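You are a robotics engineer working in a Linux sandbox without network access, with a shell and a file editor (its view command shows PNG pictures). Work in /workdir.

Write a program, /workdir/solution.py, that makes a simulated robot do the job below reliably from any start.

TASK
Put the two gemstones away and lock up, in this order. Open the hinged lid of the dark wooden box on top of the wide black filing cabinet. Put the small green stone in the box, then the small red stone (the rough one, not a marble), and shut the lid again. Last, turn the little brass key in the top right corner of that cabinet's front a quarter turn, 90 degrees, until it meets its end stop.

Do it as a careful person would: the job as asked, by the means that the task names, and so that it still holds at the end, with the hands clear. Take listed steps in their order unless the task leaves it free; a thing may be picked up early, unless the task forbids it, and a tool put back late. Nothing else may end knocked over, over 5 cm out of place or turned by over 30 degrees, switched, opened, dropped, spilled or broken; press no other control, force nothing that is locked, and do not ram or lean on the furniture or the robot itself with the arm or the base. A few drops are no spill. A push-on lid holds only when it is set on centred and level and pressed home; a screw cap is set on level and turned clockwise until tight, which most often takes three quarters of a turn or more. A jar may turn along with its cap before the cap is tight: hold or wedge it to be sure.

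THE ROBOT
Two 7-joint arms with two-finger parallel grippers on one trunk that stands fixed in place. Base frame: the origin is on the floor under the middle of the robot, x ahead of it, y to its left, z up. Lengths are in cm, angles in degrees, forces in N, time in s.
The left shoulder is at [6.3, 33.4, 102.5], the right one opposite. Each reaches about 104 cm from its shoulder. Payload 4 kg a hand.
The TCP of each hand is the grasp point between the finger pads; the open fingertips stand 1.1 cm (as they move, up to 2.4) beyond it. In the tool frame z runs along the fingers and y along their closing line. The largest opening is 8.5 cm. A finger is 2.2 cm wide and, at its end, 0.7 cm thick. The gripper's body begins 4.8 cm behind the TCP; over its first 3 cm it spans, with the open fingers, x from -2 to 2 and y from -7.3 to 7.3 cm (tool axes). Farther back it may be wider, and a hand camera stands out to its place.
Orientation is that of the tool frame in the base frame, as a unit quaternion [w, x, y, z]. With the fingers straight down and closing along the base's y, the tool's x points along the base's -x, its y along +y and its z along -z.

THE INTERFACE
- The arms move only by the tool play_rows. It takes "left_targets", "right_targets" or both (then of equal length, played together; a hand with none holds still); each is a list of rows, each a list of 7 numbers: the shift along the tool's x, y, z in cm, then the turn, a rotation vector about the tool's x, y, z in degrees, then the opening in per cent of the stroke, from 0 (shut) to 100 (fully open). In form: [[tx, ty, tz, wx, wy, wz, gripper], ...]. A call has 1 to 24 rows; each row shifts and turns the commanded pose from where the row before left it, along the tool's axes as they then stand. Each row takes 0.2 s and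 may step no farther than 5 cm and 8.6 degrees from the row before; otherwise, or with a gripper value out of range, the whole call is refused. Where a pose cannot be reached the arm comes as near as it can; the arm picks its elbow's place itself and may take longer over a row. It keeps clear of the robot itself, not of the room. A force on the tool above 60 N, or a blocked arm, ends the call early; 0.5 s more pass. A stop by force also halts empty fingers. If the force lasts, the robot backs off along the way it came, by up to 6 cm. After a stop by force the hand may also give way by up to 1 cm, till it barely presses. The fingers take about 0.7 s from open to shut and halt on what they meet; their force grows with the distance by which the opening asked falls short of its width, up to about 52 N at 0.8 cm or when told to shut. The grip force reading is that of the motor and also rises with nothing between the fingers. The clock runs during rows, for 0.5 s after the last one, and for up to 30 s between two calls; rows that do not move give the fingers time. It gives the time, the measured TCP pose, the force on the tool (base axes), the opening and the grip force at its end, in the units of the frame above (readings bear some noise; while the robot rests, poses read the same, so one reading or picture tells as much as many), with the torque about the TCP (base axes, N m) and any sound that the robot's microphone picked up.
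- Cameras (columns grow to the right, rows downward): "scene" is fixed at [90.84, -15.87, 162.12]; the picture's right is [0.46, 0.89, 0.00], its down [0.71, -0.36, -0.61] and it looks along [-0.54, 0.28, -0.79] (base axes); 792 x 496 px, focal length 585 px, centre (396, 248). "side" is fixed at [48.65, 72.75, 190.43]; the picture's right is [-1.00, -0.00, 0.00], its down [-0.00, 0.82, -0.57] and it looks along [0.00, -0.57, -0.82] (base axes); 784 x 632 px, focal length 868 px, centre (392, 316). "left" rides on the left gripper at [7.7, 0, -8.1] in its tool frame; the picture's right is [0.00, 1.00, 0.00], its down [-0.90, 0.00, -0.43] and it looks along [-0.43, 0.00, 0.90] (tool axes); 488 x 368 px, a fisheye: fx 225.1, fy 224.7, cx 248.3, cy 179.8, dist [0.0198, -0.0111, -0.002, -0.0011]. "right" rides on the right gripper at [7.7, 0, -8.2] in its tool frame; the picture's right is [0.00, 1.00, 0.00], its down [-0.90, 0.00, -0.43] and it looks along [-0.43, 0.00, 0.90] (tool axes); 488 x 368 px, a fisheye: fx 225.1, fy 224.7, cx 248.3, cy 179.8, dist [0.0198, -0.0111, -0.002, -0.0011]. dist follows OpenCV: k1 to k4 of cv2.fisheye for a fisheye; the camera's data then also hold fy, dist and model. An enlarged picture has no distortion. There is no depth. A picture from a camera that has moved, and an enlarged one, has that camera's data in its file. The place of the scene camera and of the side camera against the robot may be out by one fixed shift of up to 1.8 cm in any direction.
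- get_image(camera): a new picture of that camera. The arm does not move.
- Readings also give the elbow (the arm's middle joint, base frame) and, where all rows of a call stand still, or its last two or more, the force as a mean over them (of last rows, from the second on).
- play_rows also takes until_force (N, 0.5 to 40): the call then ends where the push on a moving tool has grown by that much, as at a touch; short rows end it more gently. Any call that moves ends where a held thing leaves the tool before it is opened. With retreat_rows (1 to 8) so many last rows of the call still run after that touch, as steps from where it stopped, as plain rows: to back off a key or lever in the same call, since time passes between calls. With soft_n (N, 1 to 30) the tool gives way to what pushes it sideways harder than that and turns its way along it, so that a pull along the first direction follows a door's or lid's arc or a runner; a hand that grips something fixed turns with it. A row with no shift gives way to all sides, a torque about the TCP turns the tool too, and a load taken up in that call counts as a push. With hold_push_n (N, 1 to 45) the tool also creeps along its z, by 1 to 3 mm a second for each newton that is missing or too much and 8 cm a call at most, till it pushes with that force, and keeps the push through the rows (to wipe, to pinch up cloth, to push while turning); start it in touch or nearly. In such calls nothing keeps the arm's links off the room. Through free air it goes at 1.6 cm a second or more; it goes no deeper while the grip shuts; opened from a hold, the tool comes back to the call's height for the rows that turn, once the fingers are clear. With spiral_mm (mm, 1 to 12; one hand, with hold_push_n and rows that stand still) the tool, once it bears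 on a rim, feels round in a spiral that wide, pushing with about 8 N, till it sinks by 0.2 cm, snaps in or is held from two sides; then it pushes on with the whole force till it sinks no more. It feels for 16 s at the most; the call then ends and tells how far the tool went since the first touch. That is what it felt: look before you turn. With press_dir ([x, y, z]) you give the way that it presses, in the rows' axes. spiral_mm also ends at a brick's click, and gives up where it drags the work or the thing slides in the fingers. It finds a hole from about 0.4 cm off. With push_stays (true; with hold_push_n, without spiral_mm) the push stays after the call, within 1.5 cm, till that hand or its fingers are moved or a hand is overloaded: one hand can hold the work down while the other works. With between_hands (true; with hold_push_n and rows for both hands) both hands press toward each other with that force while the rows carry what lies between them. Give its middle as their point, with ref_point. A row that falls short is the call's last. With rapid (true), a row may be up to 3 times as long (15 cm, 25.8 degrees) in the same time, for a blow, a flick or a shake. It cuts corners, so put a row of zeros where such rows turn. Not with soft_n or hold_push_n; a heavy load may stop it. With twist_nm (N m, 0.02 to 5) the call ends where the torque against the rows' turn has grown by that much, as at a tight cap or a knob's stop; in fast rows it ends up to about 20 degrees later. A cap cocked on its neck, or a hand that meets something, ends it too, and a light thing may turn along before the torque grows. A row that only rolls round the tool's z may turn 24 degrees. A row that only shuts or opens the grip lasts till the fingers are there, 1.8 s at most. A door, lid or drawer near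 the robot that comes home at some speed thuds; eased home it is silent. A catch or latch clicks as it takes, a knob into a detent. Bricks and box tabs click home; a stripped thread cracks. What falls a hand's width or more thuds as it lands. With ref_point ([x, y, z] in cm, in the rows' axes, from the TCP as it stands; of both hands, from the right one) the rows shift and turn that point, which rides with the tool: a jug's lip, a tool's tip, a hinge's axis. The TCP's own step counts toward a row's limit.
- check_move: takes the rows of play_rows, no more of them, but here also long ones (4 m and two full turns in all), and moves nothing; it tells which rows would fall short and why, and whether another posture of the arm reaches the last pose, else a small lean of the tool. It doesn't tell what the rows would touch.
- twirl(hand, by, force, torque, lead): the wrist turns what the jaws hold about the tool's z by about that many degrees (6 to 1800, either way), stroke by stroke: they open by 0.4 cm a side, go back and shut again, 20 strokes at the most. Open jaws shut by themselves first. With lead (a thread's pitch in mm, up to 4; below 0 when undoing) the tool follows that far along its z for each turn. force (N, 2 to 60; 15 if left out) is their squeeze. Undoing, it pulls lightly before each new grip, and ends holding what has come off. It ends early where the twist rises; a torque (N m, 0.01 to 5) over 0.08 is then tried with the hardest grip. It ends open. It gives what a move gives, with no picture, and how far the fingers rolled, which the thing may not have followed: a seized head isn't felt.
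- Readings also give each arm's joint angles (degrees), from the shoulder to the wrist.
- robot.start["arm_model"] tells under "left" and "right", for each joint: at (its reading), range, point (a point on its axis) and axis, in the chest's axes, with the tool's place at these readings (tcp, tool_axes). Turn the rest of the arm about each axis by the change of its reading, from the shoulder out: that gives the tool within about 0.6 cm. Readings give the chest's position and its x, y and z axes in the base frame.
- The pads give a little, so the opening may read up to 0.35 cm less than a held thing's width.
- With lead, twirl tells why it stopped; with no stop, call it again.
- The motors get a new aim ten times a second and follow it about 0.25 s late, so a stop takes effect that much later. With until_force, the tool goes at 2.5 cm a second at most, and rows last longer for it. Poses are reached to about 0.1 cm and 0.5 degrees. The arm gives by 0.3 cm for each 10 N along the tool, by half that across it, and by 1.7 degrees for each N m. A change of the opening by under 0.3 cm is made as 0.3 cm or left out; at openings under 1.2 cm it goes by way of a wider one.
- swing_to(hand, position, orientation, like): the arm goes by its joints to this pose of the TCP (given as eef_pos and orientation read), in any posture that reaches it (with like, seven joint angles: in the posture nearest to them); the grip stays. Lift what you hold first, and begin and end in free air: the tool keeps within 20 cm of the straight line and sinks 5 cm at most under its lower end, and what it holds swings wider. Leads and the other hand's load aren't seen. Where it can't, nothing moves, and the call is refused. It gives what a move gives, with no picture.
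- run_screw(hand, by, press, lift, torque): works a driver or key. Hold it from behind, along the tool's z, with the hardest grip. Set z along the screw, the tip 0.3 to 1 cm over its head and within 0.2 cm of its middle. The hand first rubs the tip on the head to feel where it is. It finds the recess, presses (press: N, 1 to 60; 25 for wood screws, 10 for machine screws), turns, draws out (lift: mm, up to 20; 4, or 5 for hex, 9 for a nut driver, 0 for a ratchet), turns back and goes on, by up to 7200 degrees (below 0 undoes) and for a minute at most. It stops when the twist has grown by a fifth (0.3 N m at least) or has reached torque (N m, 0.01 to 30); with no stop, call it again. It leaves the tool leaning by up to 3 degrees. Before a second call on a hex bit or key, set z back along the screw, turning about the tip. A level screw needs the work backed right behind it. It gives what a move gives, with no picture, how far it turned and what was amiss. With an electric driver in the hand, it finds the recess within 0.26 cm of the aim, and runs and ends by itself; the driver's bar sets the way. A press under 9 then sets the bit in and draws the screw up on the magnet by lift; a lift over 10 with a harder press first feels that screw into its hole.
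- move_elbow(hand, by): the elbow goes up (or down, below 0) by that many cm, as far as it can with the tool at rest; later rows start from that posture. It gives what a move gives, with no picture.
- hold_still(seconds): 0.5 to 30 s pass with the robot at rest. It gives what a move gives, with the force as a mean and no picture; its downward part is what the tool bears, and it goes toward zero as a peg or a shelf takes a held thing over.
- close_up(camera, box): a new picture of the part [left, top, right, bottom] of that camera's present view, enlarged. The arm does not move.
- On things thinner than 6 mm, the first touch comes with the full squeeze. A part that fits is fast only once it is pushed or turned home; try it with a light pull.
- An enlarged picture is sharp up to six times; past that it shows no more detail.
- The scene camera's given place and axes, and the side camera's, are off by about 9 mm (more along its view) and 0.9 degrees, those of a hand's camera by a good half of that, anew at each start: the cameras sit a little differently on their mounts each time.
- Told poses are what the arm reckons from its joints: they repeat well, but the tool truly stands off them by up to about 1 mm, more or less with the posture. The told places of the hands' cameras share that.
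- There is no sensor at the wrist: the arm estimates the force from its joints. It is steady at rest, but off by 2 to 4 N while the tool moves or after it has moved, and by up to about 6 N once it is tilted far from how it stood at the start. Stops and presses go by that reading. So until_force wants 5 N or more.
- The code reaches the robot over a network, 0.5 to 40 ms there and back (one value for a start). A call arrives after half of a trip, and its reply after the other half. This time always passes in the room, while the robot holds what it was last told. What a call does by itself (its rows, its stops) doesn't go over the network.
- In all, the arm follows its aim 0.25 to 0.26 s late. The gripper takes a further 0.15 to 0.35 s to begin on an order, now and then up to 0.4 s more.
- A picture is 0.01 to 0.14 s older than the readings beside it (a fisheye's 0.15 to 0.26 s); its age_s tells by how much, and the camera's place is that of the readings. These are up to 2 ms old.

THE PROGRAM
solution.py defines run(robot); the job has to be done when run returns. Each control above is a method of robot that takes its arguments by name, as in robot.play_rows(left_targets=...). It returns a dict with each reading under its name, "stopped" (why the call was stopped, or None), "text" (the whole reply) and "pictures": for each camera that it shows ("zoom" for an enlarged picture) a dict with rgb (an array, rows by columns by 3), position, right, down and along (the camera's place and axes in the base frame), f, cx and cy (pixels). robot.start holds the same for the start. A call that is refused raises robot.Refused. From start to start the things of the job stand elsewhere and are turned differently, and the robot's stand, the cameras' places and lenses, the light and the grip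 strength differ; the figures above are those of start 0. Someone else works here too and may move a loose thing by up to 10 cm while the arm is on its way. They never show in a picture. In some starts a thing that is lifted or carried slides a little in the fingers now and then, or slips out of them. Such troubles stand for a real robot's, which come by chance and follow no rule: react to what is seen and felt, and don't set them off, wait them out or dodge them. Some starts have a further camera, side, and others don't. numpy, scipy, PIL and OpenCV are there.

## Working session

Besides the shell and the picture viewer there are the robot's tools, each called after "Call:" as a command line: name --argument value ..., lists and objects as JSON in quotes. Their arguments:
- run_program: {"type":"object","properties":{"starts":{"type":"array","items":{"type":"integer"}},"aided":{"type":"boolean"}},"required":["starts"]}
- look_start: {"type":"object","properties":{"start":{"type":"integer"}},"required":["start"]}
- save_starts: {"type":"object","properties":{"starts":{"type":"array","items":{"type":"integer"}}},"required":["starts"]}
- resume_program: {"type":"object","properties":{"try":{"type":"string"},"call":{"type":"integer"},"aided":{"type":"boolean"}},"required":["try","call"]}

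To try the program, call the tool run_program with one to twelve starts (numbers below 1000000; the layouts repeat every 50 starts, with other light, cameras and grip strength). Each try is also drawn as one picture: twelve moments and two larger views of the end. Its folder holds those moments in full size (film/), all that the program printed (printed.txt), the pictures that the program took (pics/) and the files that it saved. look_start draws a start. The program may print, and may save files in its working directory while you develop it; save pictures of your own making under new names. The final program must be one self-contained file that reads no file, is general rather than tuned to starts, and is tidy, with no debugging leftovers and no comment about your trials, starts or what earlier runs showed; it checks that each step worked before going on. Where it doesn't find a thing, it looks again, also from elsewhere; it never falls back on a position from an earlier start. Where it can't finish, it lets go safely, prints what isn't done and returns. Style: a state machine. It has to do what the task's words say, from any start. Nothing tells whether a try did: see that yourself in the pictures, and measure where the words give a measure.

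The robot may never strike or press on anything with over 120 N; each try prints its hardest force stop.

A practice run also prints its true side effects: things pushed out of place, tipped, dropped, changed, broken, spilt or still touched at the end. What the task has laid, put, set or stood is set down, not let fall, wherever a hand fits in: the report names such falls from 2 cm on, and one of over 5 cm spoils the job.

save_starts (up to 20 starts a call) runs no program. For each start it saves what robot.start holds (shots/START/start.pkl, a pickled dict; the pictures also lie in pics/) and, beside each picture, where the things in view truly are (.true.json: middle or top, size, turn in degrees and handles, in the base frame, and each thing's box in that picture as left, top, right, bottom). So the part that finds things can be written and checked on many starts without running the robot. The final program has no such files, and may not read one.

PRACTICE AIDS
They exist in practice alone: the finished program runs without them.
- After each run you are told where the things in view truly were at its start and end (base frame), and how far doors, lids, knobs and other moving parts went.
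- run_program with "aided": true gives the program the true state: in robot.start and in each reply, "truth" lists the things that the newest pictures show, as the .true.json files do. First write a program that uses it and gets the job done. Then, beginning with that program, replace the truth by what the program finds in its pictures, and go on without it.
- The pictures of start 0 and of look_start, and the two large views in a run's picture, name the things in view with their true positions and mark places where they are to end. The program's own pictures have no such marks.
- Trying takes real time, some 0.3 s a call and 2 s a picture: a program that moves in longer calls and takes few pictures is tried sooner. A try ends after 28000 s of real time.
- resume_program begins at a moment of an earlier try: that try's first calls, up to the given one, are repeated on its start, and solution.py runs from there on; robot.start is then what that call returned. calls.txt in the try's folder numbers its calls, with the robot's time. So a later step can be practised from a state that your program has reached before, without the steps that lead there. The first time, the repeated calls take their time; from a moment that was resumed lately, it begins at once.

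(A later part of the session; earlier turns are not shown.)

Call:
run_program --starts '[6,14,52,53,0,1,8,16]' --aided true

```text
start 6: the program ran to its end; ended at 332 s after 216 calls; force stops 0; side effects: jasper on the floor; picture: runs/015_start6/film.png
truly, at the start (base frame, cm): keepsake box lid middle [66.4, 1.0, 82.8], turned to -0.0 degrees (shut 0.0, open 100.0); malachite stone middle [52.4, 3.1, 72.9], turned 118.0 degrees; keepsake box middle [66.4, 1.0, 77.0], turned 83.0 degrees; jasper stone middle [63.9, 16.4, 72.9], turned 151.0 degrees; filing cabinet key middle [48.9, -8.5, 70.1], turned to -0.0 degrees (shut 0.0, open 90.0)
truly, at the end (base frame, cm): keepsake box lid middle [57.7, 1.9, 89.0], turned to 98.1 degrees (shut 0.0, open 100.0); malachite stone middle [67.3, 4.1, 73.6], turned 11.0 degrees; keepsake box middle [66.3, 0.9, 77.0], turned 83.0 degrees; jasper stone middle [49.0, -1.5, 0.9], turned -69.0 degrees; filing cabinet key middle [48.9, -8.5, 70.1], turned to -0.0 degrees (shut 0.0, open 90.0); marble middle [55.9, 31.0, 73.2], turned 0.0 degrees; marble middle [55.9, 29.0, 73.2], turned 0.0 degrees
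truly, parts that move: keepsake box lid turns from 0 (shut) to 100 (open) degrees: -0 at the start, -0 to 98.1 on the way, 98.1 at the end; filing cabinet key turns from 0 (shut) to 90 (open) degrees: -0 at the start, -0 to -0 on the way, -0 at the end; wide filing cabinet upper drawer slides from 0 (shut) to 496 (open) mm: 0 at the start, 0 to 0 on the way, 0 at the end
stow_stone: the right arm was stopped on its way (stopped (right hand): the held thing left the tool; the commanded pose is now the measured one)
locate_stone: the red stone is not in sight
locate_stone: the red stone is not in sight
locate_stone: the red stone is not in sight
locate_stone: the red stone is not in sight
locate_stone: the red stone is not in sight
Not done: the red stone is not in the box; the lid is not shut; the key is not turned

start 14: the program ran to its end; ended at 367 s after 227 calls; force stops 0; side effects: none; picture: runs/015_start14/film.png
truly, at the start (base frame, cm): keepsake box lid middle [85.6, -10.0, 82.8], turned to -0.0 degrees (shut 0.0, open 100.0); malachite stone middle [57.8, 9.5, 72.9], turned 6.0 degrees; keepsake box middle [85.6, -10.0, 77.0], turned 96.0 degrees; jasper stone middle [62.8, 6.7, 72.9], turned -82.0 degrees; filing cabinet key middle [53.9, -13.5, 70.1], turned to -0.0 degrees (shut 0.0, open 90.0)
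truly, at the end (base frame, cm): keepsake box lid middle [85.0, -9.6, 82.8], turned to -0.0 degrees (shut 0.0, open 100.0); malachite stone middle [86.3, -7.9, 73.6], turned 48.0 degrees; keepsake box middle [85.0, -9.6, 77.0], turned 95.0 degrees; jasper stone middle [86.9, -12.0, 73.7], turned 125.0 degrees; filing cabinet key middle [53.9, -13.5, 70.1], turned to 90.0 degrees (shut 0.0, open 90.0)
truly, parts that move: keepsake box lid turns from 0 (shut) to 100 (open) degrees: -0 at the start, -0 to 97.8 on the way, -0 at the end; filing cabinet key turns from 0 (shut) to 90 (open) degrees: -0 at the start, -0 to 90 on the way, 90 at the end; wide filing cabinet upper drawer slides from 0 (shut) to 496 (open) mm: 0 at the start, 0 to 0 on the way, 0 at the end
pick_stone: the red stone is not where it was
Done.

start 52: the program ran to its end; ended at 337 s after 202 calls; force stops 0; side effects: none; picture: runs/015_start52/film.png
truly, at the start (base frame, cm): keepsake box lid middle [57.1, -5.4, 82.8], turned to -0.0 degrees (shut 0.0, open 100.0); malachite stone middle [57.2, 4.6, 72.9], turned 2.0 degrees; keepsake box middle [57.1, -5.4, 77.0], turned -178.0 degrees; jasper stone middle [69.3, -1.7, 72.9], turned 0.0 degrees; filing cabinet key middle [48.9, -13.5, 70.1], turned to -0.0 degrees (shut 0.0, open 90.0); marble middle [55.9, 24.0, 73.2], turned 0.0 degrees; marble middle [55.9, 26.0, 73.2], turned 0.0 degrees; marble middle [57.7, 25.0, 73.2], turned 0.0 degrees; small dish middle [56.5, 25.0, 72.9], turned 0.0 degrees
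truly, at the end (base frame, cm): keepsake box lid middle [57.4, -5.2, 82.8], turned to -0.0 degrees (shut 0.0, open 100.0); malachite stone middle [59.4, -7.3, 73.7], turned -58.0 degrees; keepsake box middle [57.4, -5.2, 77.0], turned -178.0 degrees; jasper stone middle [56.0, -4.0, 73.6], turned -42.0 degrees; filing cabinet key middle [48.9, -13.5, 70.1], turned to 90.0 degrees (shut 0.0, open 90.0)
truly, parts that move: keepsake box lid turns from 0 (shut) to 100 (open) degrees: -0 at the start, -0 to 96.6 on the way, -0 at the end; filing cabinet key turns from 0 (shut) to 90 (open) degrees: -0 at the start, -0 to 90 on the way, 90 at the end; wide filing cabinet upper drawer slides from 0 (shut) to 496 (open) mm: 0 at the start, 0 to 0 on the way, 0 at the end
Done.

start 53: the program ran to its end; ended at 368 s after 212 calls; force stops 0; side effects: none; picture: runs/015_start53/film.png
truly, at the start (base frame, cm): keepsake box lid middle [90.3, -10.8, 82.8], turned to -0.0 degrees (shut 0.0, open 100.0); malachite stone middle [60.5, 0.5, 72.9], turned 66.0 degrees; keepsake box middle [90.3, -10.8, 77.0], turned -124.0 degrees; jasper stone middle [69.5, -3.7, 72.9], turned -73.0 degrees; filing cabinet key middle [53.9, -13.5, 70.1], turned to -0.0 degrees (shut 0.0, open 90.0)
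truly, at the end (base frame, cm): keepsake box lid middle [88.5, -10.9, 82.8], turned to -0.0 degrees (shut 0.0, open 100.0); malachite stone middle [93.3, -9.1, 73.8], turned -171.0 degrees; keepsake box middle [88.6, -10.9, 77.0], turned -124.0 degrees; jasper stone middle [92.6, -12.3, 73.7], turned -64.0 degrees; filing cabinet key middle [53.9, -13.5, 70.1], turned to 90.0 degrees (shut 0.0, open 90.0)
truly, parts that move: keepsake box lid turns from 0 (shut) to 100 (open) degrees: -0 at the start, -0 to 95.5 on the way, -0 at the end; filing cabinet key turns from 0 (shut) to 90 (open) degrees: -0 at the start, -0 to 90 on the way, 90 at the end; wide filing cabinet upper drawer slides from 0 (shut) to 496 (open) mm: 0 at the start, 0 to 0 on the way, 0 at the end; fan speed dial turns from 0 (shut) to 120 (open) degrees: -0 at the start, -0 to -0 on the way, -0 at the end
Done.

start 0: the program ran to its end; ended at 350 s after 223 calls; force stops 0; side effects: none; picture: runs/015_start0/film.png
truly, at the start (base frame, cm): keepsake box lid middle [65.2, 1.2, 82.8], turned to -0.0 degrees (shut 0.0, open 100.0); malachite stone middle [61.2, 18.2, 72.9], turned -66.0 degrees; keepsake box middle [65.2, 1.2, 77.0], turned 13.0 degrees; jasper stone middle [74.3, 19.9, 72.9], turned 22.0 degrees; filing cabinet key middle [53.9, -8.5, 70.1], turned to -0.0 degrees (shut 0.0, open 90.0)
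truly, at the end (base frame, cm): keepsake box lid middle [65.0, 1.2, 82.8], turned to -0.0 degrees (shut 0.0, open 100.0); malachite stone middle [66.3, 3.1, 73.7], turned -43.0 degrees; keepsake box middle [65.0, 1.2, 77.0], turned 13.0 degrees; jasper stone middle [66.0, -0.3, 73.7], turned -98.0 degrees; filing cabinet key middle [53.9, -8.5, 70.1], turned to 90.0 degrees (shut 0.0, open 90.0)
truly, parts that move: keepsake box lid turns from 0 (shut) to 100 (open) degrees: -0 at the start, -0 to 96.8 on the way, -0 at the end; filing cabinet key turns from 0 (shut) to 90 (open) degrees: -0 at the start, -0 to 90 on the way, 90 at the end; wide filing cabinet upper drawer slides from 0 (shut) to 496 (open) mm: 0 at the start, 0 to 0 on the way, 0 at the end
Done.

start 1: the program ran to its end; ended at 297 s after 183 calls; force stops 0; side effects: none; picture: runs/015_start1/film.png
truly, at the start (base frame, cm): keepsake box lid middle [80.4, -10.3, 82.8], turned to -0.0 degrees (shut 0.0, open 100.0); malachite stone middle [63.7, 5.2, 72.9], turned 6.0 degrees; keepsake box middle [80.4, -10.3, 77.0], turned -161.0 degrees; jasper stone middle [69.0, 17.4, 72.9], turned -118.0 degrees; filing cabinet key middle [48.9, -13.5, 70.1], turned to -0.0 degrees (shut 0.0, open 90.0); marble middle [55.9, 24.0, 73.2], turned 0.0 degrees; marble middle [55.9, 26.0, 73.2], turned 0.0 degrees; marble middle [57.7, 25.0, 73.2], turned 0.0 degrees; small dish middle [56.5, 25.0, 72.9], turned 0.0 degrees
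truly, at the end (base frame, cm): keepsake box lid middle [80.4, -10.3, 82.8], turned to -0.0 degrees (shut 0.0, open 100.0); malachite stone middle [84.1, -12.0, 73.8], turned -37.0 degrees; keepsake box middle [80.4, -10.3, 77.0], turned -161.0 degrees; jasper stone middle [82.4, -8.4, 73.6], turned -119.0 degrees; filing cabinet key middle [48.9, -13.5, 70.1], turned to 90.0 degrees (shut 0.0, open 90.0)
truly, parts that move: keepsake box lid turns from 0 (shut) to 100 (open) degrees: -0 at the start, -0 to 96.7 on the way, -0 at the end; filing cabinet key turns from 0 (shut) to 90 (open) degrees: -0 at the start, -0 to 90 on the way, 90 at the end; wide filing cabinet upper drawer slides from 0 (shut) to 496 (open) mm: 0 at the start, 0 to 0 on the way, 0 at the end; narrow filing cabinet top drawer slides from 0 (shut) to 368 (open) mm: 0 at the start, 0 to 0 on the way, 0 at the end
Done.

start 8: the program ran to its end; ended at 307 s after 178 calls; force stops 0; side effects: none; picture: runs/015_start8/film.png
truly, at the start (base frame, cm): keepsake box lid middle [76.2, -10.1, 82.8], turned to -0.0 degrees (shut 0.0, open 100.0); malachite stone middle [79.3, 4.9, 72.9], turned -114.0 degrees; keepsake box middle [76.2, -10.1, 77.0], turned 88.0 degrees; jasper stone middle [81.4, 11.7, 72.9], turned -46.0 degrees; filing cabinet key middle [58.9, -13.5, 70.1], turned to -0.0 degrees (shut 0.0, open 90.0); marble middle [65.9, 24.0, 73.2], turned 0.0 degrees; marble middle [65.9, 26.0, 73.2], turned 0.0 degrees; small dish middle [66.5, 25.0, 72.9], turned 0.0 degrees; marble middle [67.7, 25.0, 73.2], turned 0.0 degrees
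truly, at the end (base frame, cm): keepsake box lid middle [76.3, -10.0, 82.8], turned to -0.0 degrees (shut 0.0, open 100.0); malachite stone middle [79.4, -12.3, 73.8], turned -72.0 degrees; keepsake box middle [76.3, -10.0, 77.0], turned 88.0 degrees; jasper stone middle [76.8, -9.1, 73.6], turned -114.0 degrees; filing cabinet key middle [58.9, -13.5, 70.1], turned to 90.0 degrees (shut 0.0, open 90.0)
truly, parts that move: keepsake box lid turns from 0 (shut) to 100 (open) degrees: -0 at the start, -0 to 97.5 on the way, -0 at the end; filing cabinet key turns from 0 (shut) to 90 (open) degrees: -0 at the start, -0 to 90 on the way, 90 at the end; wide filing cabinet upper drawer slides from 0 (shut) to 496 (open) mm: 0 at the start, 0 to 0 on the way, 0 at the end
Done.

start 16: the program ran to its end; ended at 334 s after 185 calls; force stops 0; side effects: none; picture: runs/015_start16/film.png
truly, at the start (base frame, cm): keepsake box lid middle [66.4, -5.6, 82.8], turned to -0.0 degrees (shut 0.0, open 100.0); malachite stone middle [75.3, 25.7, 72.9], turned 110.0 degrees; keepsake box middle [66.4, -5.6, 77.0], turned -110.0 degrees; jasper stone middle [73.1, 7.4, 72.9], turned 41.0 degrees; filing cabinet key middle [53.9, -8.5, 70.1], turned to -0.0 degrees (shut 0.0, open 90.0)
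truly, at the end (base frame, cm): keepsake box lid middle [66.4, -5.6, 82.8], turned to -0.0 degrees (shut 0.0, open 100.0); malachite stone middle [67.9, -9.3, 73.8], turned 125.0 degrees; keepsake box middle [66.4, -5.6, 77.0], turned -110.0 degrees; jasper stone middle [66.1, -4.4, 73.6], turned 14.0 degrees; filing cabinet key middle [53.9, -8.5, 70.1], turned to 90.0 degrees (shut 0.0, open 90.0)
truly, parts that move: keepsake box lid turns from 0 (shut) to 100 (open) degrees: -0 at the start, -0 to 97.7 on the way, -0 at the end; filing cabinet key turns from 0 (shut) to 90 (open) degrees: -0 at the start, -0 to 90 on the way, 90 at the end; wide filing cabinet upper drawer slides from 0 (shut) to 496 (open) mm: 0 at the start, 0 to 0 on the way, 0 at the end; narrow filing cabinet top drawer slides from 0 (shut) to 368 (open) mm: 0 at the start, 0 to 0 on the way, 0 at the end
Done.
```

```bash
cd /workdir; wc -l src/*.py; cat tools/lg.sh; ls runs | tail -20
```

```text
   463 src/10_geometry.py
   462 src/20_planning.py
   202 src/30_views.py
   382 src/40_finding.py
   148 src/50_arm.py
   424 src/60_job.py
    96 src/90_dev.py
  2177 total
#!/bin/bash
# lg.sh RUN from to : compact log
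grep -v -E "plan_look|plan_transit|find_goblet|find_dish|\.swing|calibrate|find_cabinet" /workdir/runs/$1/log.txt | sed -e 's/  */ /g' -e 's/\[ /[/g' -e 's/; the commanded pose.*heard/ heard/' -e 's/; the commanded pose is now the measured one//' | cut -c1-210 | sed -n "$2,$3p"
013_start55
013_start68
013_start76
014_start0
014_start1
014_start14
014_start4
014_start52
014_start53
014_start6
014_start7
015_start0
015_start1
015_start14
015_start16
015_start52
015_start53
015_start6
015_start8
mounts.pkl
```

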